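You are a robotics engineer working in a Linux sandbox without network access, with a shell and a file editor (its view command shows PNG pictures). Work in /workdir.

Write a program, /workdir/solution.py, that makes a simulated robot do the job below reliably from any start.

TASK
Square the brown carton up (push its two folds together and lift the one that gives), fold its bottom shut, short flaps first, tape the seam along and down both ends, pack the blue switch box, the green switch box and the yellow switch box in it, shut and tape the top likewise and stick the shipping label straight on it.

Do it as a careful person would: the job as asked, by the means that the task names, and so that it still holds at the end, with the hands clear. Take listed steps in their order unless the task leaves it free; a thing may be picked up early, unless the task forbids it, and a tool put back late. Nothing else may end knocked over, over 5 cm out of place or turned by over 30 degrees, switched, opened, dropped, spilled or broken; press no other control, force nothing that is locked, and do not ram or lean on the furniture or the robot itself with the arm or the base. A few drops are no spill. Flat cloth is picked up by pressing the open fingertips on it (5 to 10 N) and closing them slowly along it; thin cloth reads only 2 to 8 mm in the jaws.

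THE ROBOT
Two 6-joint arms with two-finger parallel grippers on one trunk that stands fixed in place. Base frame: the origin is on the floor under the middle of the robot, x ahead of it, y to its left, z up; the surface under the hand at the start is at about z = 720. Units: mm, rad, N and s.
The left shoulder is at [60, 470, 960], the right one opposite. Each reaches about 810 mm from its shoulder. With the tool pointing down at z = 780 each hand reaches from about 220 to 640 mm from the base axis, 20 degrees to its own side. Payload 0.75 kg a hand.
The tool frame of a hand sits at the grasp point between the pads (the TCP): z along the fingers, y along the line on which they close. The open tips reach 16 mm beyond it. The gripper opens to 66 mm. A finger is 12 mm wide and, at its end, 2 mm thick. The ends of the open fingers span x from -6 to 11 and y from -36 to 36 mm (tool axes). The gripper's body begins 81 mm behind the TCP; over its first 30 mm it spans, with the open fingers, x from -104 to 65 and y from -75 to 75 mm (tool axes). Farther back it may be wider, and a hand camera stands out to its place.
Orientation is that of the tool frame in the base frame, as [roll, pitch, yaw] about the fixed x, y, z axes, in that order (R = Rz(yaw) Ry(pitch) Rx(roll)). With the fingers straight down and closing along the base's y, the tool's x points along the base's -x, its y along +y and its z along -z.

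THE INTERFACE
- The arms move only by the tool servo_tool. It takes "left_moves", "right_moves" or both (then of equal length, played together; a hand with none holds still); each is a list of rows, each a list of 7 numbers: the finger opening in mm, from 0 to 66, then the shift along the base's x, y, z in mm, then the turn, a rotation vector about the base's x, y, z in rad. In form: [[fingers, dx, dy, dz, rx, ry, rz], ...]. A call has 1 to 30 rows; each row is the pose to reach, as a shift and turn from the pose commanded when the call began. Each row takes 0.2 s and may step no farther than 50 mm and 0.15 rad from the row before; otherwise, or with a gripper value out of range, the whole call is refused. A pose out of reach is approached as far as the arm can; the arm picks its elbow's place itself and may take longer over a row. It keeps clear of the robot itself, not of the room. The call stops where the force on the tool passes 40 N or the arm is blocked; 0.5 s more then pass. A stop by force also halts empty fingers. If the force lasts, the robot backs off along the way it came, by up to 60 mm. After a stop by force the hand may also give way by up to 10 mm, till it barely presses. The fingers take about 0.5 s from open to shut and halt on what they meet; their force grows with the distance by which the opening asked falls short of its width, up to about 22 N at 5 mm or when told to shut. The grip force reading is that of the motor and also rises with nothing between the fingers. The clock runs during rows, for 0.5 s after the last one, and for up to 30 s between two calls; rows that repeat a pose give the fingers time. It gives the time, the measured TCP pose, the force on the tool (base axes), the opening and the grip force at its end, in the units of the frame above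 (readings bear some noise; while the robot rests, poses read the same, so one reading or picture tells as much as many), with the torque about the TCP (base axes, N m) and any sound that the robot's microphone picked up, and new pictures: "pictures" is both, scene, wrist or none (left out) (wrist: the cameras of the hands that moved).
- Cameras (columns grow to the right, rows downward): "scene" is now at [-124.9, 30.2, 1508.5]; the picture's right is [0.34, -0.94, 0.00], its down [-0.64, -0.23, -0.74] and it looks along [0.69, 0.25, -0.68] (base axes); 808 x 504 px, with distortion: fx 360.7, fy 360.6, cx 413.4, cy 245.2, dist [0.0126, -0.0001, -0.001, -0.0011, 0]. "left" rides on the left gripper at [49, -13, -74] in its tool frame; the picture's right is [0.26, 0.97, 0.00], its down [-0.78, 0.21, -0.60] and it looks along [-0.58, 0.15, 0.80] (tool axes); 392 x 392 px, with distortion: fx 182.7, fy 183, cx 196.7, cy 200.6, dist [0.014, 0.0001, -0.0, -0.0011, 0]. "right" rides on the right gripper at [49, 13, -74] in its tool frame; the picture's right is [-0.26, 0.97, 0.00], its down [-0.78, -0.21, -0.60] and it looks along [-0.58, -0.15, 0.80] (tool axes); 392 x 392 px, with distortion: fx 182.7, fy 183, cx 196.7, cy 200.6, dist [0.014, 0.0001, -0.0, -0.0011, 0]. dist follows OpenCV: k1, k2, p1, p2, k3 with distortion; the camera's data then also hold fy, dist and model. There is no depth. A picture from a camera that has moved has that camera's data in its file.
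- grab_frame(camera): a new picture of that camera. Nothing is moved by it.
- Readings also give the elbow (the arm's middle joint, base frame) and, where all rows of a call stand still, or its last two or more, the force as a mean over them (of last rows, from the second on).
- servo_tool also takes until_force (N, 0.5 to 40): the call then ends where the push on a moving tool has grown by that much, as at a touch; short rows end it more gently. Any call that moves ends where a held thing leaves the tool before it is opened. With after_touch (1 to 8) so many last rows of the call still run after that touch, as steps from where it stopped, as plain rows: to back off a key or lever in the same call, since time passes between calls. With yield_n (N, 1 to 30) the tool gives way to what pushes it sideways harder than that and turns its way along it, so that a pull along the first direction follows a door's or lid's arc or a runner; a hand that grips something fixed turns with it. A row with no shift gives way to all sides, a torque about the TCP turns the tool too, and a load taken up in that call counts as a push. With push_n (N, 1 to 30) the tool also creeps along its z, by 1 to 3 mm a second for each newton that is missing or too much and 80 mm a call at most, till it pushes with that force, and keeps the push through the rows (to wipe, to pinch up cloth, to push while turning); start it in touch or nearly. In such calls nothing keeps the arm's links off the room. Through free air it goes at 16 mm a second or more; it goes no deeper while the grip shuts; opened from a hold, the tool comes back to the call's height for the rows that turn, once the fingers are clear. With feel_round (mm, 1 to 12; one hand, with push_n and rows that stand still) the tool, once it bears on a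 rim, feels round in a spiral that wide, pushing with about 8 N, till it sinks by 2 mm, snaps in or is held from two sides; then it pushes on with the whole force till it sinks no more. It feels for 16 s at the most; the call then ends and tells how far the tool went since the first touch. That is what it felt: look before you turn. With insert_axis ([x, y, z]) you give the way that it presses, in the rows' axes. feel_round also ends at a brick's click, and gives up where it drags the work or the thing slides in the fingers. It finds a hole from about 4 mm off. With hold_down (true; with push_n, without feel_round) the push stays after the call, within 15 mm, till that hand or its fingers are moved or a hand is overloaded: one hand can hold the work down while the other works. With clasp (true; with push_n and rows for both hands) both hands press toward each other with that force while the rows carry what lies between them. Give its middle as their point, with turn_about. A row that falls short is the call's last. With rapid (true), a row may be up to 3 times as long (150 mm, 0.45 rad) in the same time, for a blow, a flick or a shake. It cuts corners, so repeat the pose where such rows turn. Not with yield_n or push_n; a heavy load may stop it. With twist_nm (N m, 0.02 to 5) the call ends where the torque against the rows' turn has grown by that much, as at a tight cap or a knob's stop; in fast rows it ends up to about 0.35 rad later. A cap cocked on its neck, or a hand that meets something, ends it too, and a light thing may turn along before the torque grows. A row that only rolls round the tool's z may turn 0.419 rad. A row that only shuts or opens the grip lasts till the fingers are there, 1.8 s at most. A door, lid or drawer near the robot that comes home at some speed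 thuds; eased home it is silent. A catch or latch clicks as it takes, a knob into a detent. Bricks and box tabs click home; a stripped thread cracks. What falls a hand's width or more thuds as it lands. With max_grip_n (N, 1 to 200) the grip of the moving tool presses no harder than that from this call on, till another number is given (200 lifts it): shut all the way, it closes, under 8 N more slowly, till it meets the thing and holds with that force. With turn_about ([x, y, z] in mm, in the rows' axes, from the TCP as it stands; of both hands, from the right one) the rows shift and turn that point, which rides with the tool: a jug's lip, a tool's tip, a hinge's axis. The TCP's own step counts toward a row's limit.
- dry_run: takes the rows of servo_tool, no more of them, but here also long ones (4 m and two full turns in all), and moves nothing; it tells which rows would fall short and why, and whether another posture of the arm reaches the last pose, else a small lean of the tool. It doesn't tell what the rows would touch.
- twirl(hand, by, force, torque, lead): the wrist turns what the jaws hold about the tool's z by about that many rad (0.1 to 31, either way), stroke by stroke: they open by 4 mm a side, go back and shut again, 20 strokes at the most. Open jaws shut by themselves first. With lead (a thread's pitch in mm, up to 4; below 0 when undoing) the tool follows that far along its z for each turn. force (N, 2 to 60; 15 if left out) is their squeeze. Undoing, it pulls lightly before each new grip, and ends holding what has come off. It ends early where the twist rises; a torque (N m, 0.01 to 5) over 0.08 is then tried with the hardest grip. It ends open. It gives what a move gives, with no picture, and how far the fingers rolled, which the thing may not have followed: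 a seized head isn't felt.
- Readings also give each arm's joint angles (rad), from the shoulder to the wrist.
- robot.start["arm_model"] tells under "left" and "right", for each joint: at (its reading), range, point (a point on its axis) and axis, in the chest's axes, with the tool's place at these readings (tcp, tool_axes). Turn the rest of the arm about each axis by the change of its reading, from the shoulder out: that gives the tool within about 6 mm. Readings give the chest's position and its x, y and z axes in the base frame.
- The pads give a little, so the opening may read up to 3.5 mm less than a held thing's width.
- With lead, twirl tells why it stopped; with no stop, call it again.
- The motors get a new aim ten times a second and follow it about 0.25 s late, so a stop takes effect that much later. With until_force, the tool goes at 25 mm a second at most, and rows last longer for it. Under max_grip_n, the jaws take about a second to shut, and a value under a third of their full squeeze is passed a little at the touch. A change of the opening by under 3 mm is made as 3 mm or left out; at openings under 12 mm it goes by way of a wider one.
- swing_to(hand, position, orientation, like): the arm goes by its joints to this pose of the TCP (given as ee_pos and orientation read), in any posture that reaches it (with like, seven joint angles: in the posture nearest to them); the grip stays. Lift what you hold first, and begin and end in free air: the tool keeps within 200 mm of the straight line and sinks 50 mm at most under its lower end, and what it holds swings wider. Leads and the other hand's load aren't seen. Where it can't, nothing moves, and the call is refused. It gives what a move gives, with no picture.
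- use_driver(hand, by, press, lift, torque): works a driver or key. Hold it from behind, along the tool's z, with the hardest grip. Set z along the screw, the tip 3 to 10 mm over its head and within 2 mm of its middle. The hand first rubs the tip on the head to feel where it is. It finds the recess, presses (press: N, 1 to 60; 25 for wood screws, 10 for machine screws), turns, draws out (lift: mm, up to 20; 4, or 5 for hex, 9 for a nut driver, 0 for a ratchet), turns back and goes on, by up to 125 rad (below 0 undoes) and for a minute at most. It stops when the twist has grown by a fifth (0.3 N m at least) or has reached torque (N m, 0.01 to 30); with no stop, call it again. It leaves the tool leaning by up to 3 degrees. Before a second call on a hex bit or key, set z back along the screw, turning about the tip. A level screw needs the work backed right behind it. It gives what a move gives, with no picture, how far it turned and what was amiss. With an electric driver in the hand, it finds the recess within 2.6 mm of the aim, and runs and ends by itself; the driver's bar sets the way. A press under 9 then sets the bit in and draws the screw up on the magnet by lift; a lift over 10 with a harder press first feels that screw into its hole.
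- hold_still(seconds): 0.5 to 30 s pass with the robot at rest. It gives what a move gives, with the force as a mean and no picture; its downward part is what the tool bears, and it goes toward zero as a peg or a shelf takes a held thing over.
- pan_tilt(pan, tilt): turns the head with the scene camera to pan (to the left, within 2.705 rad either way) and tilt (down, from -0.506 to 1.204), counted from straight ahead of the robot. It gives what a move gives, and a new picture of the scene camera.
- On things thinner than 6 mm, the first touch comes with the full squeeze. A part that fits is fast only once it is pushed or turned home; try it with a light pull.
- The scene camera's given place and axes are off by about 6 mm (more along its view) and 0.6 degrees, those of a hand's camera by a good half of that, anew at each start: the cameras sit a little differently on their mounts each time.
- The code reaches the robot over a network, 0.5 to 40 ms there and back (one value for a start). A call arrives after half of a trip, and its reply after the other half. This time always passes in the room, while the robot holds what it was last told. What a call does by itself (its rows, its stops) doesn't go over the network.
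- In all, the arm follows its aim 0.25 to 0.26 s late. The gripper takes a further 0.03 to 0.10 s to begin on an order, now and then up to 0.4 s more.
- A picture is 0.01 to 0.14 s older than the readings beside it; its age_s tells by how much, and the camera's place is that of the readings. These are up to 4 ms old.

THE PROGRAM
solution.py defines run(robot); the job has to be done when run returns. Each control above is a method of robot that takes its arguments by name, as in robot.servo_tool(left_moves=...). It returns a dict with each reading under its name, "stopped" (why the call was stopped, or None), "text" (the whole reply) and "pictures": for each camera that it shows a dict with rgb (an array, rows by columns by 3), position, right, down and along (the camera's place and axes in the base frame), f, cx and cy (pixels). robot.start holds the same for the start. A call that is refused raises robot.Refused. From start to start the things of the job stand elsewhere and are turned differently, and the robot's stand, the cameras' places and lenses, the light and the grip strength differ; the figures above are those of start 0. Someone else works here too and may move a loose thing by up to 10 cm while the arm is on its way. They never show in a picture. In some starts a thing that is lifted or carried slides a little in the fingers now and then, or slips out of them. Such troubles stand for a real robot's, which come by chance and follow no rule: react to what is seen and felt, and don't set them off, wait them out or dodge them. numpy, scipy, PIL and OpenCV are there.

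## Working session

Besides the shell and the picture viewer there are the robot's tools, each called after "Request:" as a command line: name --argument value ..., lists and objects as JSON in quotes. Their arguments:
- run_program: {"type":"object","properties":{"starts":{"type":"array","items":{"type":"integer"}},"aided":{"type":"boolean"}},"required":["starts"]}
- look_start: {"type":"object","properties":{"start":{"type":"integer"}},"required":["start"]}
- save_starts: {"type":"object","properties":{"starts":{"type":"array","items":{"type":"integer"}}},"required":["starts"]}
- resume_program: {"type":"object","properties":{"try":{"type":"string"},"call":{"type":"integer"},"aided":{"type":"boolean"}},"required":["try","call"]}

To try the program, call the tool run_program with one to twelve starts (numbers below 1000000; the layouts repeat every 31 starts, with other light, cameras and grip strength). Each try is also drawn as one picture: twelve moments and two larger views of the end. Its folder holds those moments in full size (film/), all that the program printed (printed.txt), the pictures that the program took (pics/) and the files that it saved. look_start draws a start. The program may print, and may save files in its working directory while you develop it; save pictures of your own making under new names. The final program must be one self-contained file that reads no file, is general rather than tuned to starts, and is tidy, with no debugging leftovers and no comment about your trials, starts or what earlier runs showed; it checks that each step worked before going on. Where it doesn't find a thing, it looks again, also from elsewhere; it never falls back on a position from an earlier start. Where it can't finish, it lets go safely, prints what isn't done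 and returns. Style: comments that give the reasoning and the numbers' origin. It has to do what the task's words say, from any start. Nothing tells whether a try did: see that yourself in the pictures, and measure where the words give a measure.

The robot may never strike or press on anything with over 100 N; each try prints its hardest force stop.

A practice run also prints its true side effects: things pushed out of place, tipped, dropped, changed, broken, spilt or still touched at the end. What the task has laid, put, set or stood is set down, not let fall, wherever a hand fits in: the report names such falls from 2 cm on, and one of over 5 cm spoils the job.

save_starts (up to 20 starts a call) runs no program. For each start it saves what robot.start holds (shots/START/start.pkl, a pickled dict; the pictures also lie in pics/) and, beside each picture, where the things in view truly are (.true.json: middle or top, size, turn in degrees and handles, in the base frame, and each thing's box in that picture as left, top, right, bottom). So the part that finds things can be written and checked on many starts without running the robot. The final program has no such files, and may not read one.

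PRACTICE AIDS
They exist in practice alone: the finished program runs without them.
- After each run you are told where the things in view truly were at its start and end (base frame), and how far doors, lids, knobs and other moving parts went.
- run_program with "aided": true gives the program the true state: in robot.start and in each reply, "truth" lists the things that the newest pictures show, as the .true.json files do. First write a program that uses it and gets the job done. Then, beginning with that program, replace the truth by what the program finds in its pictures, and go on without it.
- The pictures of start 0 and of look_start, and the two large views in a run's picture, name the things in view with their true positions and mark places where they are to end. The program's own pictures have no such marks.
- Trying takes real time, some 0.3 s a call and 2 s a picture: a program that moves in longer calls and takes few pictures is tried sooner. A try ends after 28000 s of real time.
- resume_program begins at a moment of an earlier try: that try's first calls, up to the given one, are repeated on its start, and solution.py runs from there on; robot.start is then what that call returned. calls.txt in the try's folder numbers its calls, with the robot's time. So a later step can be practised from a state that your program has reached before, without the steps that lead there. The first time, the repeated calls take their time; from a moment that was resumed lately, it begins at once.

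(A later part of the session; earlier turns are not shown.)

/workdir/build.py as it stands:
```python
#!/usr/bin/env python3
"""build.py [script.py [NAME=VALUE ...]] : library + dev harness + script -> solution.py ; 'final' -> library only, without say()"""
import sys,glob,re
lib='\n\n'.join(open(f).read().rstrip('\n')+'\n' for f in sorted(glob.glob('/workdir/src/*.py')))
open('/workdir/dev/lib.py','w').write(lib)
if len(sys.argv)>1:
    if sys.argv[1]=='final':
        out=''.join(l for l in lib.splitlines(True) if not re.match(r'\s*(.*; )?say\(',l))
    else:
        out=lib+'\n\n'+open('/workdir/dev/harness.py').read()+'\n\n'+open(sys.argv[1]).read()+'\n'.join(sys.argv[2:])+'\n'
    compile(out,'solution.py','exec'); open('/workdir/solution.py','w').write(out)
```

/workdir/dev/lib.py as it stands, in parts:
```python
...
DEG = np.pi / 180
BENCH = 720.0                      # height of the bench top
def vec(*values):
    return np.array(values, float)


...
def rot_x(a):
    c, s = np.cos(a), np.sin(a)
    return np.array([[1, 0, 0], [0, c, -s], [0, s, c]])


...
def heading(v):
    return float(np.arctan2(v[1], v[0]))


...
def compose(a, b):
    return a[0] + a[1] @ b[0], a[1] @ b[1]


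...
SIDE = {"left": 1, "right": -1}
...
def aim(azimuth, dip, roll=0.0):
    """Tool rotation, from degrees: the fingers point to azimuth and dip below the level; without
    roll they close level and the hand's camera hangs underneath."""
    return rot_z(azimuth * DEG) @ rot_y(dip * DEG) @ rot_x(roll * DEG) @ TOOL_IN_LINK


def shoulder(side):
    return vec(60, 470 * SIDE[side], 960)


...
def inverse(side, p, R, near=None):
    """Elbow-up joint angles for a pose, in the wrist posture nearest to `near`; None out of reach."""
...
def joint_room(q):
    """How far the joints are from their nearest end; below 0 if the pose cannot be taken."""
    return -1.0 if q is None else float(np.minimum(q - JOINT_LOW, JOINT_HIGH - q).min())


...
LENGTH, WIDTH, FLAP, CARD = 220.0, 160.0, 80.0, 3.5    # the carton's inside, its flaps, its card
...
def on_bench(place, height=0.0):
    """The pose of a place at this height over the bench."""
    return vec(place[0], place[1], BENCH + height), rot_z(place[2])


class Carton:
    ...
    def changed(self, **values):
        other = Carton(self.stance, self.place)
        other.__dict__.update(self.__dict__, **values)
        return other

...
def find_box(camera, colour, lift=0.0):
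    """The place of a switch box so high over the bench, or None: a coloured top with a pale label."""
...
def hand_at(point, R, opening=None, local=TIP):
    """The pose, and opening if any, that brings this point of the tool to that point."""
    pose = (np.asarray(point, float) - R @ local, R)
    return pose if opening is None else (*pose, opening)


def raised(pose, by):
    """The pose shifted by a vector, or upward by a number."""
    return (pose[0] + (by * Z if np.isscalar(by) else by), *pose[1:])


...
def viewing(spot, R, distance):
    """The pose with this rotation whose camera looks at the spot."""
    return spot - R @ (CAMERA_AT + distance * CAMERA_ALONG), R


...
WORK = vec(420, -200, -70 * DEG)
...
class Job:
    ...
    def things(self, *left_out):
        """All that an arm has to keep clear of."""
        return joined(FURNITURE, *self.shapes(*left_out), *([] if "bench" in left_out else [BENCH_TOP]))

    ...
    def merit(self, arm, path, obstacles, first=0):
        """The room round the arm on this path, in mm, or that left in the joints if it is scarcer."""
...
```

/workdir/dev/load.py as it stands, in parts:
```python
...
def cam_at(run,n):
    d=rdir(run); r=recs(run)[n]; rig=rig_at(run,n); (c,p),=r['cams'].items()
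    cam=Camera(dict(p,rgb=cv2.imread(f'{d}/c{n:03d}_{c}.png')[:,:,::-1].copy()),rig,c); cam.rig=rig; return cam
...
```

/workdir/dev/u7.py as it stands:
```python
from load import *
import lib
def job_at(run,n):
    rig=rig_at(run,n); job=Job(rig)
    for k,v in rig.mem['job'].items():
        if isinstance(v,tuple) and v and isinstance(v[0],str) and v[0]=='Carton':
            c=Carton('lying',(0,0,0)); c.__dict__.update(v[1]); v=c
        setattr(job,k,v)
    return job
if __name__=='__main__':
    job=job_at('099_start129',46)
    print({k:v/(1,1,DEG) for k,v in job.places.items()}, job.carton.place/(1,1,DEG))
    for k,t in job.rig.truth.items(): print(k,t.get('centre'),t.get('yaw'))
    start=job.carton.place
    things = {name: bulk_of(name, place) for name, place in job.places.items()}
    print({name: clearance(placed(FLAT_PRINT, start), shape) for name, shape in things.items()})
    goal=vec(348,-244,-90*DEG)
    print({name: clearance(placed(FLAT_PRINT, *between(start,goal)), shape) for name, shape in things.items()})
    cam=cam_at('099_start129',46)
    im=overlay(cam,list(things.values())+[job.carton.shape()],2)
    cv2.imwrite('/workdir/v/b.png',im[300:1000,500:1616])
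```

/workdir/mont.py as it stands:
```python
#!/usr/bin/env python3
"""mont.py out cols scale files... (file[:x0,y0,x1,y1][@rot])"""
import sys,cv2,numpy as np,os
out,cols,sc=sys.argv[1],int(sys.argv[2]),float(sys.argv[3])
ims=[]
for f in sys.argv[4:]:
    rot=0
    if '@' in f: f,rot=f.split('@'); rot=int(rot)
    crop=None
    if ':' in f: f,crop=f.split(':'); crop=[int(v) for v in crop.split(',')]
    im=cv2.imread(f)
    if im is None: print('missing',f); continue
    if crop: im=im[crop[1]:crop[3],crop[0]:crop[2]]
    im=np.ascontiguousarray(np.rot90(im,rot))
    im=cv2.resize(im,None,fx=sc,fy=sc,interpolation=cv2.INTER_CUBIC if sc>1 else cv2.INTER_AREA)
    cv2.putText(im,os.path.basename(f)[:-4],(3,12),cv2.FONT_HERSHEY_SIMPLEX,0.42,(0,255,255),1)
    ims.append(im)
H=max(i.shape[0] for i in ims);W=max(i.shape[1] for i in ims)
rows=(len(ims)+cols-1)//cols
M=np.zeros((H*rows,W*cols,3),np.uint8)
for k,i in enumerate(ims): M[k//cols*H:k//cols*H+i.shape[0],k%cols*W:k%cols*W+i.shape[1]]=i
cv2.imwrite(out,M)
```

```bash
cd /workdir && sed -n '6,30p;240,280p' runs/110_start203/log.txt | cut -c1-190; sed -n 305,345p runs/110_start208/log.txt | cut -c1-170; grep -n "gun place" runs/110_start208/log.txt | head -3; ls runs/110_start208/c28*.png runs/110_start203/c28*.png
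```

```text
== STEP 1 squaring the carton up call 44
   gun? [ 444. -524.    6.] 0.7
   room 4.2 [ 372.5 -230.3  -90. ] [array([ 384., -196.,  -90.])]
   shift blue [367.3  14.9   1.1] ('right', array([ 600. , -360. ,   71.5]))
   box blue [367.5  14.    2.3] 1.0
#48 t_box.take_box R 365 16 781 e -3 2 -1 a0 F 1 1 2 w66 |  
   box blue [366.6  14.    2.5] 1.0
#50 t_box.take_box R 364 15 747 e -2 1 0 a0 F 1 0 2 w66 |  
#51 t_box.take_box R 364 15 747 e -2 1 0 a0 F -1 -0 6 w51 |  
   !52 stopped in row 6 (right hand): the held thing left the tool; the commanded pose is now the measured one
   TROUBLE the right hand has lost what it held
#53 ithdraw.let_go R 366 19 854 e 1 2 2 a0 F -0 -0 -2 w14 |  
#54 epeat.withdraw R 365 20 902 e 5 3 12 a1 F 0 -0 -2 w14 |  
#55 epeat.withdraw R 360 19 940 e 4 3 11 a1 F 1 0 -2 w14 |  
#56 epeat.withdraw R 353 18 991 e 4 2 11 a1 F -4 -6 -2 w14 |  
   gun? [ 444. -524.    6.] 0.7
   room 1.2 [ 372.5 -230.3  -89.9] [array([ 384., -196.,  -90.])]
   slide 2 of 2 (array([315., -65., 746.]), 80) (array([ 378., -313.,  751.]), 80)
#61 slide.begin L 316 -68 802 e 1 -2 3 a1 F -2 3 1 w0 |  
#63 slide.begin R 376 -314 804 e -2 -1 -1 a0 F 0 -0 1 w0 |  
#65 oom_made.slide L 316 -69 745 e 1 -3 3 a1 F 0 -1 2 w0 | R 377 -314 746 e -1 -1 -1 a0 F 2 0 1 w0 |  
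#66 oom_made.slide L 313 -64 729 e -2 2 -0 a0 F -3 5 18 w0 | R 374 -315 735 e -4 -2 0 a1 F -8 -5 23 w0 |  
#67 oom_made.slide L 324 -33 730 e -3 -1 1 a1 F 3 -8 3 w0 | R 392 -284 735 e 3 -6 1 a1 F -5 -8 18 w0 |  
#68 oom_made.slide L 324 -33 731 e -3 -2 2 a1 F 1 -2 3 w0 | R 393 -284 735 e 3 -6 0 a1 F -4 -5 18 w0 |  
#69 oom_made.slide L 327 -31 793 e -0 1 4 a1 F 1 -0 -3 w0 | R 389 -278 794 e -0 0 -0 a0 F 1 -0 -2 w0 |  
== STEP 5 turning the carton over call 245
   gun? [ 444. -524.    6.] 0.71
     found inverted [ 418.7 -205.2  -66.7] corner 90 flaps [90. 90. 90. 90.] share 0.93
     found lying [ 463.6 -193.9  -66.5] corner 90 flaps [ 0. -7. -7.  6.] share 0.76
     found inverted [ 418.7 -205.1  -66.7] corner 90 flaps [90. 90. 90. 90.] share 0.93
#249 e_carton.begin L 305 -87 866 e -2 -0 -2 a0 F -2 2 2 w0 |  
#251 e_carton.begin R 428 -370 869 e -0 -2 0 a0 F -1 0 1 w0 |  
#253 move_carton.go L 317 -110 838 e -0 -0 -1 a0 F -2 3 1 w0 | R 418 -346 839 e 1 -2 -0 a0 F 2 0 1 w0 |  
#254 move_carton.go L 323 -122 839 e 1 1 0 a0 F -4 9 5 w0 | R 414 -337 838 e 2 -5 -1 a0 F 5 -5 -3 w0 |  
#255 move_carton.go L 323 -123 840 e 1 0 1 a0 F -7 14 3 w0 | R 414 -337 839 e 2 -5 -0 a1 F 6 -9 -1 w0 |  
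#256 move_carton.go L 346 -106 907 e 6 3 -4 a1 F -1 6 -3 w0 | R 401 -332 908 e 0 -4 -3 a0 F 5 -8 -3 w0 |  
#257 move_carton.go L 429 -80 876 e 11 6 -1 a1 F -4 8 2 w0 | R 415 -313 876 e -3 1 -2 a1 F -3 -5 0 w0 |  
#258 move_carton.go L 431 -81 865 e 12 6 5 a1 F -4 8 4 w0 | R 415 -313 859 e -3 1 -0 a1 F -4 -4 4 w0 |  
#259 move_carton.go L 430 -82 865 e 12 5 5 a2 F -0 2 2 w0 | R 416 -314 858 e -2 -0 -1 a1 F -3 -1 3 w0 |  
#260 move_carton.go L 419 -41 899 e 1 1 -1 a0 F 4 -4 -3 w0 | R 418 -358 899 e -0 1 -1 a0 F -0 0 -2 w0 |  
   gun? [ 444. -524.    6.] 0.71
     found lying [ 432.8 -198.4  -93. ] corner 90 flaps [0. 0. 0. 2.] share 0.98
     found lying [ 432.8 -198.4  -93. ] corner 90 flaps [0. 0. 0. 2.] share 0.98
     found inverted [ 385.2 -195.1  -92.9] corner 90 flaps [90. 90. 90. 90.] share 0.85
   gun? [ 444. -524.    6.] 0.7
     found lying [ 432.8 -198.5  -93. ] corner 90 flaps [ 0.  0. -5.  2.] share 0.98
#269 stand_up.begin R 242 -191 887 e -0 -2 -4 a0 F 1 0 1 w66 |  
#271 step.stand_up R 342 -193 891 e -1 1 1 a0 F -1 -2 0 w66 |  
#272 step.stand_up R 344 -193 916 e 1 1 3 a1 F 2 0 -1 w4 |  
   pinch 3.7
#273 step.stand_up R 496 -171 879 e -1 1 7 a1 F -6 -3 8 w3 |  
   pinch 2.6
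#274 step.stand_up R 496 -171 873 e -1 1 2 a0 F -1 0 1 w30 |  
#275 nd_up.back_off R 495 -171 942 e -2 1 0 a0 F 1 0 -0 w30 |  
   gun? [ 444. -524.    6.] 0.71
     found upright [ 414.8 -203.7  -69.2] corner 90 flaps [ 0.  4. -4.  3.] share 0.93
== STEP 6 packing the boxes call 277
   gun? [ 444. -524.    6.] 0.71
     found upright [ 414.6 -203.3  -69. ] corner 90 flaps [ 0.  5. -4.  2.] share 0.91
#281 k_inside.begin R 410 -205 934 e -3 -1 1 a0 F -2 -2 0 w66 |  
#289 search.begin L 356 239 994 e -0 -3 -0 a0 F -3 2 -0 w66 |  
   TROUBLE the left hand cannot reach its work
   gun? [ 444. -524.    6.] 0.71
     found upright [ 414.7 -203.5  -69. ] corner 90 flaps [ 0.  7. -4.  2.] share 0.90
   TROUBLE the left hand cannot reach its work
   gun? [ 444. -524.    6.] 0.71
#336 ithdraw.let_go R 470 -297 814 e 0 0 0 a0 F 1 0 -2 w14 |  
#337 epeat.withdraw R 472 -298 865 e 2 -0 6 a1 F 3 -0 -1 w14 |  
#338 epeat.withdraw R 472 -298 910 e 3 -1 6 a1 F 4 -0 -3 w14 |  
#339 epeat.withdraw R 472 -298 970 e 2 -1 6 a1 F 0 0 -2 w14 |  
#341 ithdraw.let_go L 353 -48 789 e -1 0 0 a0 F -0 -1 -4 w14 |  
#342 epeat.withdraw L 355 -49 842 e 2 -1 8 a1 F 1 -2 -4 w14 |  
#343 epeat.withdraw L 355 -50 888 e 2 -2 9 a1 F 2 -3 -4 w14 |  
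#344 epeat.withdraw L 356 -49 948 e 3 -1 9 a1 F 1 -2 -3 w14 |  
   gun? [ 488. -400.   18.] 0.76
     found upright [ 402.3 -164.6  -67.2] corner 90 flaps [ 0. 12. -5. -0.] share 0.78
#352 e_carton.begin L 340 -23 816 e -2 -0 -2 a0 F 1 -0 2 w0 |  
#355 e_carton.begin R 462 -307 816 e 1 -1 -2 a0 F -3 -1 2 w0 |  
   tight 357 move_carton.go r furn 36 arms 253 things -22
#357 move_carton.go L 352 -45 785 e -1 2 -2 a0 F -1 3 2 w0 | R 465 -294 807 e 13 -12 19 a2 F -7 -8 32 w0 |  
   tight 358 move_carton.go r furn 36 arms 225 things -22
#358 move_carton.go L 358 -60 787 e -1 0 -1 a0 F -2 4 3 w0 | R 461 -275 807 e 14 -6 19 a4 F 5 -5 15 w0 |  
   tight 359 move_carton.go r furn 36 arms 225 things -22
#359 move_carton.go L 358 -62 790 e -0 -2 2 a0 F -2 6 3 w0 | R 458 -269 806 e 11 -0 19 a5 F 4 -4 14 w0 |  
   tight 360 move_carton.go r furn 36 arms 225 things -22
#360 move_carton.go L 364 -71 789 e -2 -0 2 a0 F -10 18 7 w0 | R 460 -279 806 e 9 2 19 a4 F 2 -5 18 w0 |  
   tight 361 move_carton.go r furn 36 arms 225 things -22
#361 move_carton.go L 380 -93 789 e -1 1 1 a0 F -11 20 7 w0 | R 470 -303 808 e 11 3 20 a4 F 0 -5 24 w0 |  
   tight 362 move_carton.go r furn 36 arms 225 things -22
#362 move_carton.go L 381 -92 789 e -0 1 1 a0 F -11 21 7 w0 | R 470 -303 808 e 11 3 20 a4 F -0 -4 26 w0 |  
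   tight 363 move_carton.go r furn 36 arms 225 things -22
#363 move_carton.go L 381 -93 789 e -0 0 1 a0 F -9 17 10 w0 | R 470 -303 808 e 11 3 20 a4 F 1 1 24 w0 |  
   tight 364 move_carton.go r furn 36 arms 253 things -22
#364 move_carton.go L 364 -52 827 e -1 -1 -0 a1 F 2 -3 -3 w0 | R 474 -349 827 e -0 -0 -1 a0 F -0 1 -3 w0 |  
   gun? [ 492. -436.   12.] 0.76
     found upright [ 422.  -198.6  -68.9] corner 90 flaps [ 0. 12. -5. -0.] share 0.78
#371 k_inside.begin R 418 -197 932 e -2 2 -1 a1 F -1 0 0 w66 |  
   inside blue [-75.   2.  37.]
   shift green [400.  220.8 174.4] ('left', array([340. ,  20. ,  60.3]))
#374 take_box.begin L 400 220 856 e 0 -1 -1 a0 F -1 1 1 w66 |  
   box green [400.5 221.  174.7] 1.0
#376 t_box.take_box L 401 221 782 e 0 -0 0 a0 F -0 -0 2 w66 |  
   box green [401.2 220.7 174.7] 1.0
#378 t_box.take_box L 398 220 745 e -3 -0 -2 a0 F -0 1 1 w66 |  
#379 t_box.take_box L 398 220 745 e -3 -0 -2 a0 F 0 -0 4 w52 |  
#380 e_box.back_off L 401 221 848 e -0 -0 1 a0 F -0 -0 -5 w52 |  
#383 x.set_box_down L 339 19 762 e -1 -1 -0 a0 F -0 -1 0 w52 |  
88:   gun place [ 484.7 -404.5   20.2] [1.0, 1.0]
90:   gun place [ 484.5 -405.    20.1] [1.0, 1.0]
444:   gun place [ 490.  -433.1   16.1] [1.0, 1.0]
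runs/110_start203/c282_right.png
runs/110_start203/c284_scene.png
runs/110_start203/c286_right.png
runs/110_start208/c280_scene.png
runs/110_start208/c281_scene.png
runs/110_start208/c287_scene.png
```

```bash
cd /workdir && sed -n '30,100p' runs/110_start203/log.txt | grep -v "^#" | cut -c1-150; ls runs/110_start203/c0[4-7]*.png runs/110_start203/c29*.png; python3 mont.py v/a.png 2 0.9 runs/110_start203/c058_scene.png runs/110_start203/c284_scene.png runs/110_start203/c290_left.png runs/110_start208/c287_scene.png
```

```text
   gun? [ 444. -524.    6.] 0.7
   room 0.2 [ 387.8 -200.1  -88.2] []
   squeeze 2 3 16.7 23.5 10.4
   squeeze 2 10 30.2 15.5 10.6
     found lying [ 385.9 -180.2  -87.9] corner 1 flaps [0. 0. 0. 0.] share 1.00
   gun? [ 444. -524.    6.] 0.7
   room 0.1 [ 384.6 -179.9  -88. ] []
   squeeze 2 3 1.7 5.3 7.4
   squeeze 2 10 2.1 5.0 7.6
   squeeze 10 10 -0.3 4.8 29.5
   squeeze 10 16 1.1 5.3 30.1
   squeeze 10 22 1.2 5.3 30.8
   squeeze 25 11 -5.9 4.5 70.5
   squeeze 45 7 -25.6 5.4 116.0
   squeeze 2 5 2.1 5.2 8.2
     found lying [ 384.4 -178.4  -88.4] corner 1 flaps [0. 0. 0. 0.] share 1.00
   gun? [ 444. -524.    6.] 0.7
   room 0.1 [ 383.1 -178.1  -88.4] []
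   squeeze 2 3 1.3 5.4 10.9
   squeeze 2 10 1.9 5.6 11.7
   squeeze 10 10 0.7 5.7 33.4
   squeeze 10 16 1.2 5.7 33.6
   squeeze 10 22 2.7 6.1 33.3
   squeeze 25 11 1.0 5.5 73.1
   squeeze 45 7 1.1 5.9 118.5
   squeeze 65 5 3.7 14.7 151.0
   squeeze 82 4 5.7 17.5 165.4
   squeeze 100 4 8.1 74.3 165.4
   squeeze 120 4 8.5 141.1 164.8
   squeeze 135 4 -3.0 179.9 165.3
   squeeze 115 2 4.9 112.0 165.1
   squeeze 100 2 7.5 49.4 165.7
   squeeze 92 2 22.9 33.8 164.9
     found lying [ 385.4 -175.9  -88.5] corner 94 flaps [0. 1. 0. 1.] share 0.93
runs/110_start203/c040_scene.png
runs/110_start203/c043_scene.png
runs/110_start203/c044_scene.png
runs/110_start203/c045_scene.png
runs/110_start203/c047_right.png
runs/110_start203/c049_right.png
runs/110_start203/c059_scene.png
runs/110_start203/c064_scene.png
runs/110_start203/c072_scene.png
runs/110_start203/c077_scene.png
runs/110_start203/c290_left.png
runs/110_start203/c293_right.png
runs/110_start203/c295_scene.png
runs/110_start203/c296_scene.png
runs/110_start203/c298_right.png
missing runs/110_start203/c058_scene.png[ WARN:0@0.022] global loadsave.cpp:275 findDecoder imread_('runs/110_start203/c058_scene.png'): can't open/read file: check file path/integrity
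```

View /workdir/v/a.png

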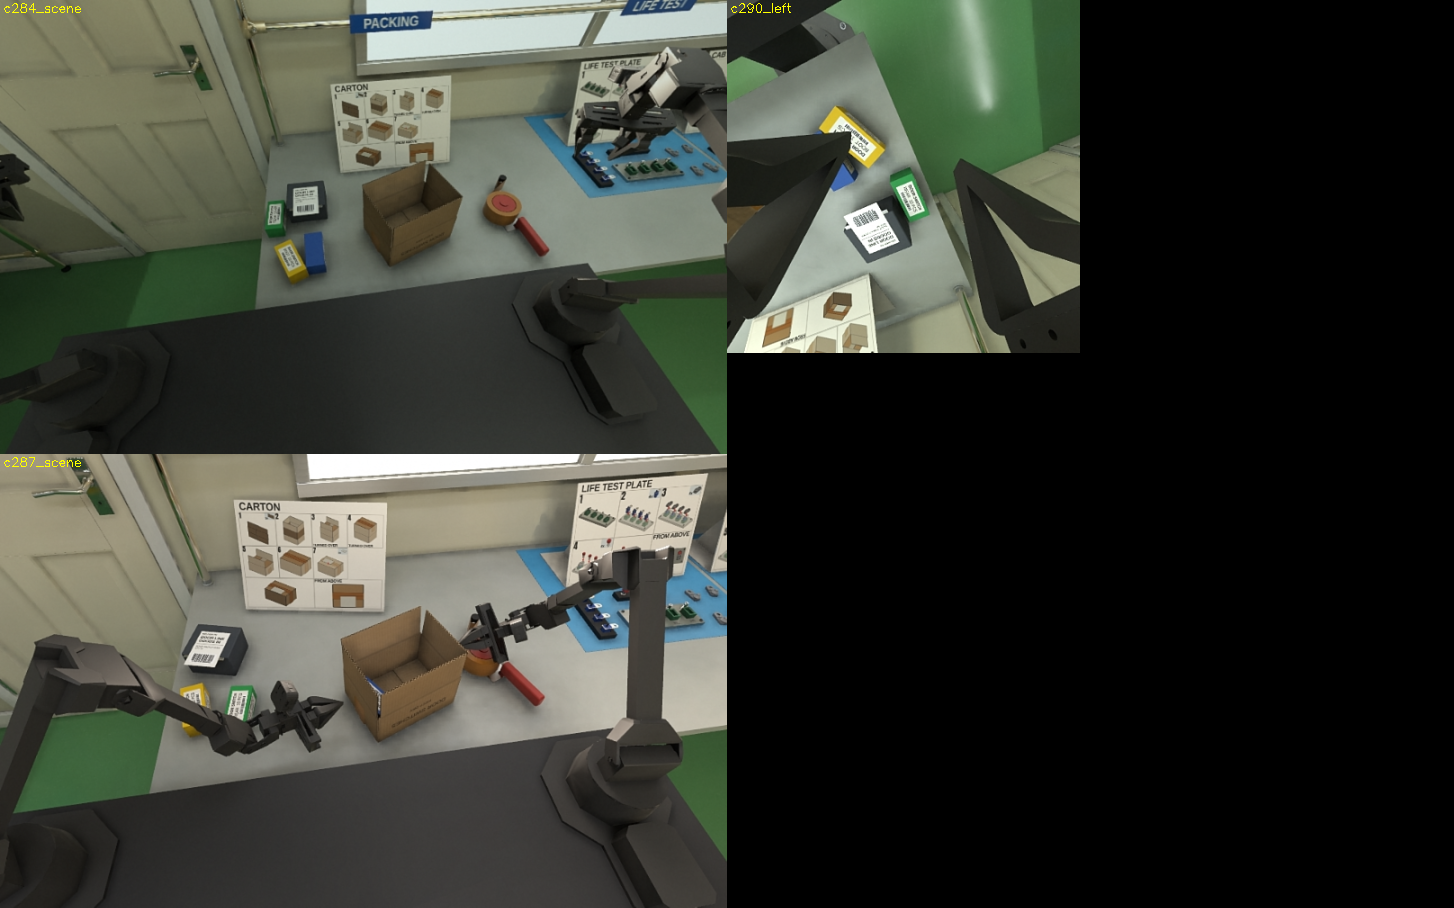

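```bash
cd /workdir && python3 build.py && cd dev && cat > t10.py <<'EOF'
from u7 import *
import lib
job=job_at('110_start208',281)
print({k:v/(1,1,DEG) for k,v in job.places.items()}, job.carton.place/(1,1,DEG))
carton=job.carton; goal=carton.changed(place=WORK); tilt=0
start, frames, lift = carton.pose, [], 0
for k in np.linspace(0, 1, 7):
    height = lift + carton.foot
    frames.append(compose(on_bench(carton.place + k * (goal.place - carton.place), height), (np.zeros(3), rot_x(-k * tilt))))
down=frames[-1]
def clasping(arm, frame, roll, dip, gap=0.0):
    s = SIDE[arm.side]
    return (*compose(frame, hand_at(vec(-s * (LENGTH / 2 + CARD + gap), *spot), rot_x(roll * DEG) @ aim(90 - 90 * s, dip))), 0.0)
arm=job.right
for spot in ((0,15),(0,30)):
  for dip in (15,20,30,40,50):
    row=[]
    for roll in (-45,-20,0,15,30,45,60,75,90):
        path=[raised(clasping(arm, start, roll, dip, 40), 30), clasping(arm, start, roll, dip, 14),
         *(clasping(arm, frame, roll, dip) for frame in (start, *frames, down)),
         clasping(arm, down, roll, dip, 14), raised(clasping(arm, down, roll, dip, 45), 40)]
        row.append(f'{job.merit(arm,path,job.things("carton")):5.0f}')
    print(spot,dip,*row)
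# the overturned box
for run,n in (('110_start203',59),('110_start203',284)):
    cam=cam_at(run,n); print(find_box(cam,'blue'))
for spot,side in (((450,-480),'right'),((450,170),'left'),((620,-280),'right'),((580,0),'left'),((520,-750),'right')):
    s=vec(*spot,BENCH)
    print(spot,[round(joint_room(inverse(side,*viewing(s, aim(heading(s - shoulder(side)) / DEG, dip), 400))),2) for dip in (105,95,85,75)])
EOF
python3 t10.py; cd ..; python3 mont.py v/a.png 2 2.5 runs/110_start203/c059_scene.png:260,170,560,380 runs/110_start203/c072_scene.png:260,170,560,380
```

```text
{'green': array([400. , 220.8, 174.4]), 'yellow': array([416.8, 323.2,  12. ]), 'label': array([560.9, 297.5, -14.8]), 'gun': array([ 486.7, -402.3,   21.7])} [ 402.3 -164.6  -67.2]
(0, 15) 15   -27   -32   -33   -33   -31   -28   -34   -43   -47
(0, 15) 20   -20   -23   -24   -23   -22   -22   -27   -37   -45
(0, 15) 30    -9    -4    -4    -4    -5    -8   -16   -28   -39
(0, 15) 40     4    14    16    15    12     4    -6   -16   -25
(0, 15) 50     8    20    22    21    17    10    -1   -13   -20
(0, 30) 15   -19   -17   -18   -18   -16   -23   -34   -43   -48
(0, 30) 20   -13    -8    -9    -8    -7   -16   -27   -36   -45
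(0, 30) 30     0    11    11    11    10     1   -13   -21   -33
(0, 30) 40    10    29    31    27    27    16     3    -8   -25
(0, 30) 50     7    32    35    33    31    25    14     2   -10
[362.2  19.8   0.1]
None
(450, -480) [0.57, 0.81, 0.64, 0.36]
(450, 170) [0.48, 0.8, 0.93, 0.61]
(620, -280) [0.21, 0.68, 1.06, 0.93]
(580, 0) [-1.0, 0.29, 0.77, 0.96]
(520, -750) [0.39, 0.76, 1.09, 0.75]
```

View /workdir/v/a.png

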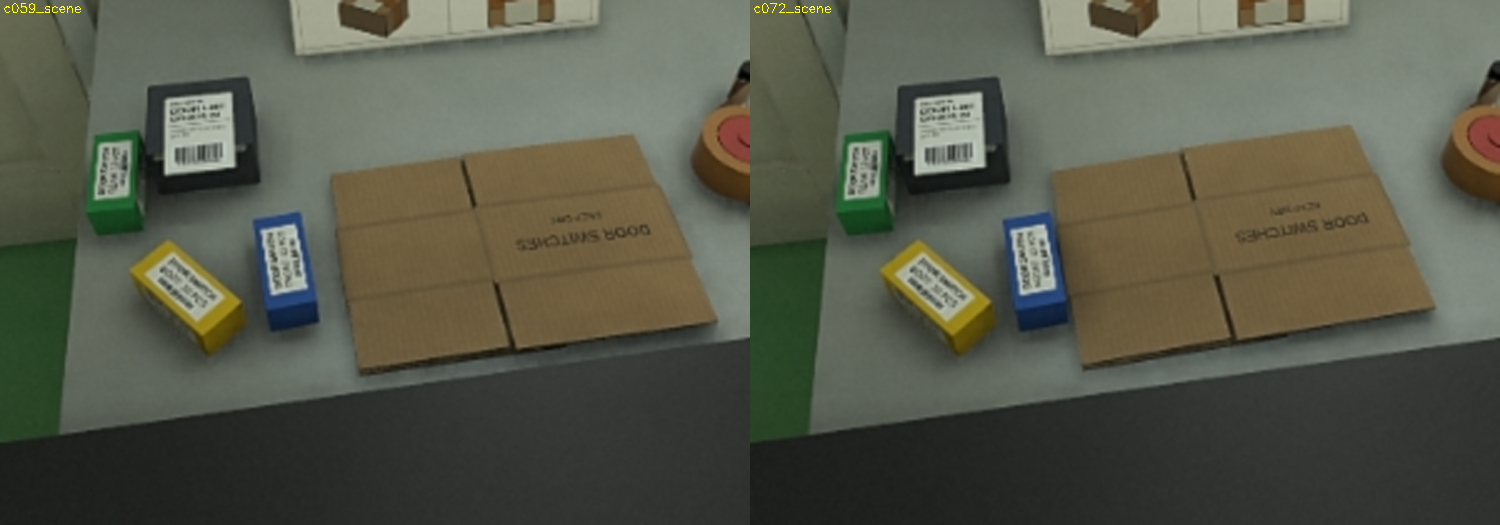

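```bash
cd /workdir; wc -l src/*; cat src/p_run.py src/h_job.py
```

```text
   144 src/a_geom.py
   216 src/b_arm.py
   204 src/c_vision.py
   115 src/d_things.py
   186 src/e_find.py
   102 src/f_travel.py
   109 src/g_survey.py
   176 src/h_job.py
   125 src/i_square.py
   119 src/j_shut.py
   268 src/k_tape.py
   125 src/ka_fallen.py
    58 src/l_turn.py
   239 src/m_pack.py
   104 src/n_label.py
   147 src/o_room.py
   151 src/p_run.py
  2588 total
# ----------------------------------------------------------------------------------------------
# The job.  Each step begins with a look at how things stand, so it can be repeated till it is done.
# ----------------------------------------------------------------------------------------------
def repeat(job, step, tries, *arms):
    """Call the step till it tells that it is done.  After a mishap these arms, or both, withdraw."""
    trouble = "it did not work"
    for attempt in range(tries):
        try:
            if step(attempt):
                return
        except Failed as error:
            trouble = error
            say('   TROUBLE',error)
            job.withdraw(*arms)
    raise Failed(trouble)


def get_bearings(job):
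    job.places = survey(job.rig)
    job.carton = Carton("lying", job.places.pop("carton"), FOLDED)
    for name in (*BOXES, "gun", "label"):
        if name not in job.places:
            job.places[name] = job.search(name)


def open_carton(job):
    bites = itertools.cycle(BITES)

    def step(_):
        empty_hands(job)
        camera = job.look_round()
        if job.carton.corner < 8 * DEG:
            place = find_flat_carton(camera)
            if place is None:
                raise Failed("the flat carton is not to be seen")
            job.carton = Carton("lying", place, FOLDED)
            if not room_made(job):
                return False
        else:
            job.find_carton(corners=CORNERS, within=80.0, turn=16)
        return square_up(job, next(bites))

    repeat(job, step, 30)


def see_stance(job, *stances):
    """Look which of these stances the carton has; the one that it should have is tried first."""
    camera = job.look_round()
    for within, turn in ((60.0, 16), (220.0, 88)):
        for stance in sorted(stances, key=lambda s: s != job.carton.stance):
            guess = job.carton.changed(stance=stance)
            shut = max(guess.flaps) > SQUARE / 2           # taped flaps keep it square
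            found = find_carton(camera, guess, None if shut else CORNERS[-3:], within, turn)
            if found:
                job.carton = found
                return stance
    raise Failed("the carton is not to be seen as it should be")


def set_up(job, stance):
    """Stand the lying carton up where it is to be worked on."""
    def step(_):
        if see_stance(job, "lying", stance) == stance:
            return True
        stand_up(job, stance)

    repeat(job, step, 5)


def turn_over(job):
    def step(_):
        job.look_round()
        if job.find_carton(LAID_DOWN, Carton("inverted", WORK, upper=[SQUARE] * 4)).stance == "lying":
            return True
        move_carton(job, LAID_DOWN)

    repeat(job, step, 4)
    set_up(job, "upright")


def shut_flaps(job):
    def step(_):
        if not carton_at_work(job):
            return False
        if job.carton.flaps[BACK] > 30 * DEG:          # all four have been folded
            hold_down(job)
        elif job.carton.flaps[FRONT] > 20 * DEG or fold_short_flaps(job):
            fold_long_flaps(job)
            job.park(job.right)
        else:
            return False
        if not flaps_are_shut(job):
            raise Jammed("the flaps are not shut")
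        return True

    repeat(job, step, 6)


def tape_seam(job):
    def one_pass(attempt):
        if not job.right.load:
            repeat(job, lambda _: take_gun(job), 8, job.right)
        hold_down(job)
        return run_tape(job, 1 + 0.1 * attempt)

    for _ in range(2):
        job.gun_home = None
        repeat(job, one_pass, 5, job.right)
        repeat(job, lambda _: gun_returned(job), 10)
        if taped(job):
            return
    print("The tape was heard to go on, but is not seen all along the seam.")


STEPS = (("finding the things", get_bearings),
         ("squaring the carton up", open_carton),
         ("standing it bottom up", lambda job: set_up(job, "inverted")),
         ("folding the bottom shut", shut_flaps),
         ("taping the bottom", tape_seam),
         ("turning the carton over", turn_over),
         ("packing the boxes", lambda job: repeat(job, lambda _: pack_next(job), 30)),
         ("folding the top shut", shut_flaps),
         ("taping the top", tape_seam),
         ("sticking the label on", lambda job: repeat(job, lambda _: stick_label(job), 3)))


def leave_off(job):
    """Put down what is held and get the hands clear, as far as that can be done."""
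    for action in (job.withdraw, lambda: empty_hands(job), job.park):
        try:
            action()
        except (Failed, job.rig.robot.Refused) as error:
            print(f"While clearing away: {error}.")


def work(job, first=0):
    for number, (name, step) in list(enumerate(STEPS))[first:]:
        say('== STEP',number,name,'call',job.rig.n)
        try:
            step(job)
        except (Failed, job.rig.robot.Refused) as error:
            say('GAVE UP',error)
            print(f"Stopped, because {error}.  Not done: {', '.join(name for name, _ in STEPS[number:])}.")
            if job.carton:
                leave_off(job)
            return
    job.park()


def run(robot):
    work(Job(Rig(robot)))
# ----------------------------------------------------------------------------------------------
# The state of the job, and what all its steps need.
# ----------------------------------------------------------------------------------------------
# Where the carton stands to be shut and taped: both hands reach all of it, each from its own end.
WORK = vec(420, -200, -70 * DEG)
AMPLE = 10.0       # mm of room that count as enough on a straight move


class Job:
    def __init__(self, rig):
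        self.rig, self.left, self.right = rig, rig.left, rig.right
        self.carton = None
        self.places = {}                   # of the boxes, the "gun" and the "label", while on the bench
        self.gun_home = None
        self.carried = None                # (arm, colour, where it stood, grip) of the last box taken

    def shapes(self, *left_out):
        """The loose things."""
        shapes = [bulk_of(name, place) for name, place in self.places.items() if name not in left_out]
        return shapes + ([] if "carton" in left_out else [self.carton.shape()])

    def things(self, *left_out):
        """All that an arm has to keep clear of."""
        return joined(FURNITURE, *self.shapes(*left_out), *([] if "bench" in left_out else [BENCH_TOP]))

    def park(self, *arms):
        for arm in arms or (self.right, self.left):
            travel(arm, PARKED, self.things())

    def merit(self, arm, path, obstacles, first=0):
        """The room round the arm on this path, in mm, or that left in the joints if it is scarcer."""
        joints = arm.plan(path)[1]
        if joints <= 0:
            return -np.inf
        postures = [inverse(arm.side, *pose[:2]) for pose in path]
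        balls = np.vstack([arm_balls(arm, q, *pose[2:]) for q, pose in zip(postures[first:], path[first:])])
        bend = min(q[4] for q in postures)                 # a straight wrist may flip over
        return min(80 * joints, 50 * bend, clearance(balls, obstacles))

    def best(self, arm, paths, *left_out):
        """The first of these paths that has ample room, or else the roomiest."""
        obstacles, merits = self.things(*left_out), []
        for path in paths:
            merits.append(self.merit(arm, path, obstacles))
            if merits[-1] > AMPLE:
                break
        return paths[int(np.argmax(merits))]

    def begin(self, paths):
        """Bring each hand to the first pose of its path, in a posture that suits all of it."""
        postures = {arm: arm.plan(path) for arm, path in paths.items()}
        for arm, (q, room) in postures.items():
            if room < 0:
                raise Failed(f"the {arm.side} hand cannot reach its work")
        for arm, (q, _) in postures.items():
            travel(arm, q, self.things())
            if len(paths[arm][0]) > 2 and paths[arm][0][2] != arm.opening and not arm.load:
                self.rig.grip(arm, paths[arm][0][2])

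    def move(self, paths, speed=150.0, **options):
        """A move in which nothing should stop the hands."""
        if not self.rig.move(paths, speed, **options):
            raise Jammed(f"a hand was stopped ({self.rig.reading['stopped'] or 'out of reach'})")

    def back_off(self, arm, by, speed=120.0):
        self.move({arm: [raised(arm.target, by)]}, speed)

    def let_go(self, arm, opening=OPEN):
        arm.unload()
        self.rig.grip(arm, opening, rest=1)

    def withdraw(self, *arms):
        """After a mishap: get each hand away from what it is at, upward or backward as there is room."""
        obstacles = self.things()
        for arm in arms or (self.right, self.left):
            if np.abs(arm.goal - PARKED).max() < 0.01:
                continue
            if not arm.load:
                self.let_go(arm, max(arm.opening, min(arm.width + 14, OPEN)))
            back = -arm.target[1][:, 2]
            paths = [[arm.target] + [raised(arm.target, k * way) for k in (0.3, 0.6, 1)]
                     for way in (150 * Z, 90 * back + 40 * Z, 70 * Z, 50 * back)]
            path = max(paths, key=lambda p: sum(self.merit(arm, [p[0], pose], obstacles, 1) for pose in p[1:]))
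            with contextlib.suppress(Failed):      # as far as it reaches
                for pose in path[1:]:
                    self.rig.move({arm: [pose]}, 80)
            self.rig.resync(arm)

    def note(self, name, place):
        """A thing was not where it was thought to be, but here; None if that is not known."""
        self.places.pop(name, None)
        if place is not None:
            self.places[name] = place

    def look_round(self, *arms):
        """With the arms out of the way, bring the places of the loose things up to date."""
        self.park(*arms)
        camera, carton = self.rig.look(), self.carton.shape()

        def hidden(name, place):           # partly behind the carton, a thing seems to lie elsewhere
            shape = bulk_of(name, place)
            return (carton.depth(camera.p, shape.points(*shape.outline(camera, 25)[:2]) - camera.p) < 1).mean() > 0.15

        for name, known in self.places.items():
            place = find_thing(camera, name)
            if place is not None and not (hidden(name, known) and hidden(name, place)):
                self.places[name] = place
        return camera

    def search(self, name, *arms):
        """The place of a loose thing: as the head sees it, or else one of these hands from over the bench."""
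        self.park(*arms)
        place = find_thing(self.rig.look(), name)
        for arm, spot in ((self.right, (450, -480)), (self.left, (450, 170)), (self.right, (620, -280)), (self.left, (580, 0)), (self.right, (520, -750))):
            if place is None and arm in (arms or self.rig.arms):
                spot = vec(*spot, BENCH)
                self.begin({arm: [(*viewing(spot, aim(heading(spot - shoulder(arm.side)) / DEG, 105), 400), OPEN)]})
                place = find_thing(self.rig.look(arm.side), name)
                self.park(arm)
        if place is None:
            raise Failed(f"the {name} is not to be found")
        return place

    def find_carton(self, *others, **unknown):
        """Look for the carton as it should now be, or as it may also be; first with the arms where they are."""
        for attempt in range(3):
            if attempt:
                self.park()
            if attempt == 2:
                unknown.update(within=220.0, turn=88)
            camera = self.rig.look()
            found = list(filter(None, (find_carton(camera, guess, **unknown) for guess in (self.carton, *others))))
            if found:
                self.carton = max(found, key=lambda carton: carton.share)
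                return self.carton
        raise Failed("the carton is not to be seen as it should be")

    def carton_stayed(self):
        """With the hands about to touch it: is the carton still where it was seen?"""
        found, fit = refit([self.rig.look()], self.carton)
        return fit.share > 0.25 and norm((found.place - self.carton.place) * (1, 1, 130)) < 6


def together(*stages):
    """Paths for both hands from stages that each give a pose for both."""
    return {arm: [stage[arm] for stage in stages] for arm in stages[0]}


def drag(job, arms, name, balls, top, press, toward, will_do):
    """Draw a thing that lies too far off, or too close to something, away by a fingertip that presses
    on its top.  Best is a place that will do for taking it; failing that, one nearer to `toward`."""
    place, obstacles, options = job.places[name], job.things(name, "bench"), []
    at_start = min(clearance(placed(balls, place), obstacles), 0)
    for far, turn, arm in itertools.product((45, 90, 135, 180), (0, 40, -40, 80, -80, 125, -125, 180), arms):
        way = level(heading(toward[:2] - place[:2]) + turn * DEG)
        goal = place + far * way
        path = job.best(arm, [[hand_at(vec(*spot[:2], BENCH + top + height), aim(heading(place - shoulder(arm.side)) / DEG, dip), 0.0, TIP_LOWEST)
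                               for spot, height in ((place, 70), (place, 8), (place, 0), (goal, 0), (goal, 70))]
                              for dip in (70, 55, 40, 28)], name, "bench")
        room = min(job.merit(arm, path, obstacles), clearance(placed(balls, *between(place, goal)), obstacles) - at_start + 12, goal[0] - 330, 3)
        reached = goal - 20 * way          # the soft arm and the slipping finger lose that much
        options.append((room + (30 if will_do(reached) else 0.1 * far * np.cos(turn * DEG)), room, arm, way, path, reached))
        if options[-1][0] >= 33:
            break
    _, room, arm, way, path, reached = max(options, key=lambda option: option[0])
    say('   drag',name,place/(1,1,DEG),_,room,arm.side,path[3][0]-path[2][0],path[0][1][:,2])
    if room < -40:                         # the board seldom stands as near as it is reckoned to
        raise Failed(f"the {name} lies out of reach")
    job.begin({arm: path})
    job.note(name, None)
    job.move({arm: path[1:2]}, 100)
    job.move({arm: path[2:3]}, 30, push={arm: -press * Z}, rest=1)
    job.move({arm: path[3:4]}, 50, push={arm: press * (0.6 * way - Z)})
    job.move({arm: [arm.target]}, push={arm: -0.5 * press * Z})
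    job.move({arm: path[4:]}, 80)
    return reached
```

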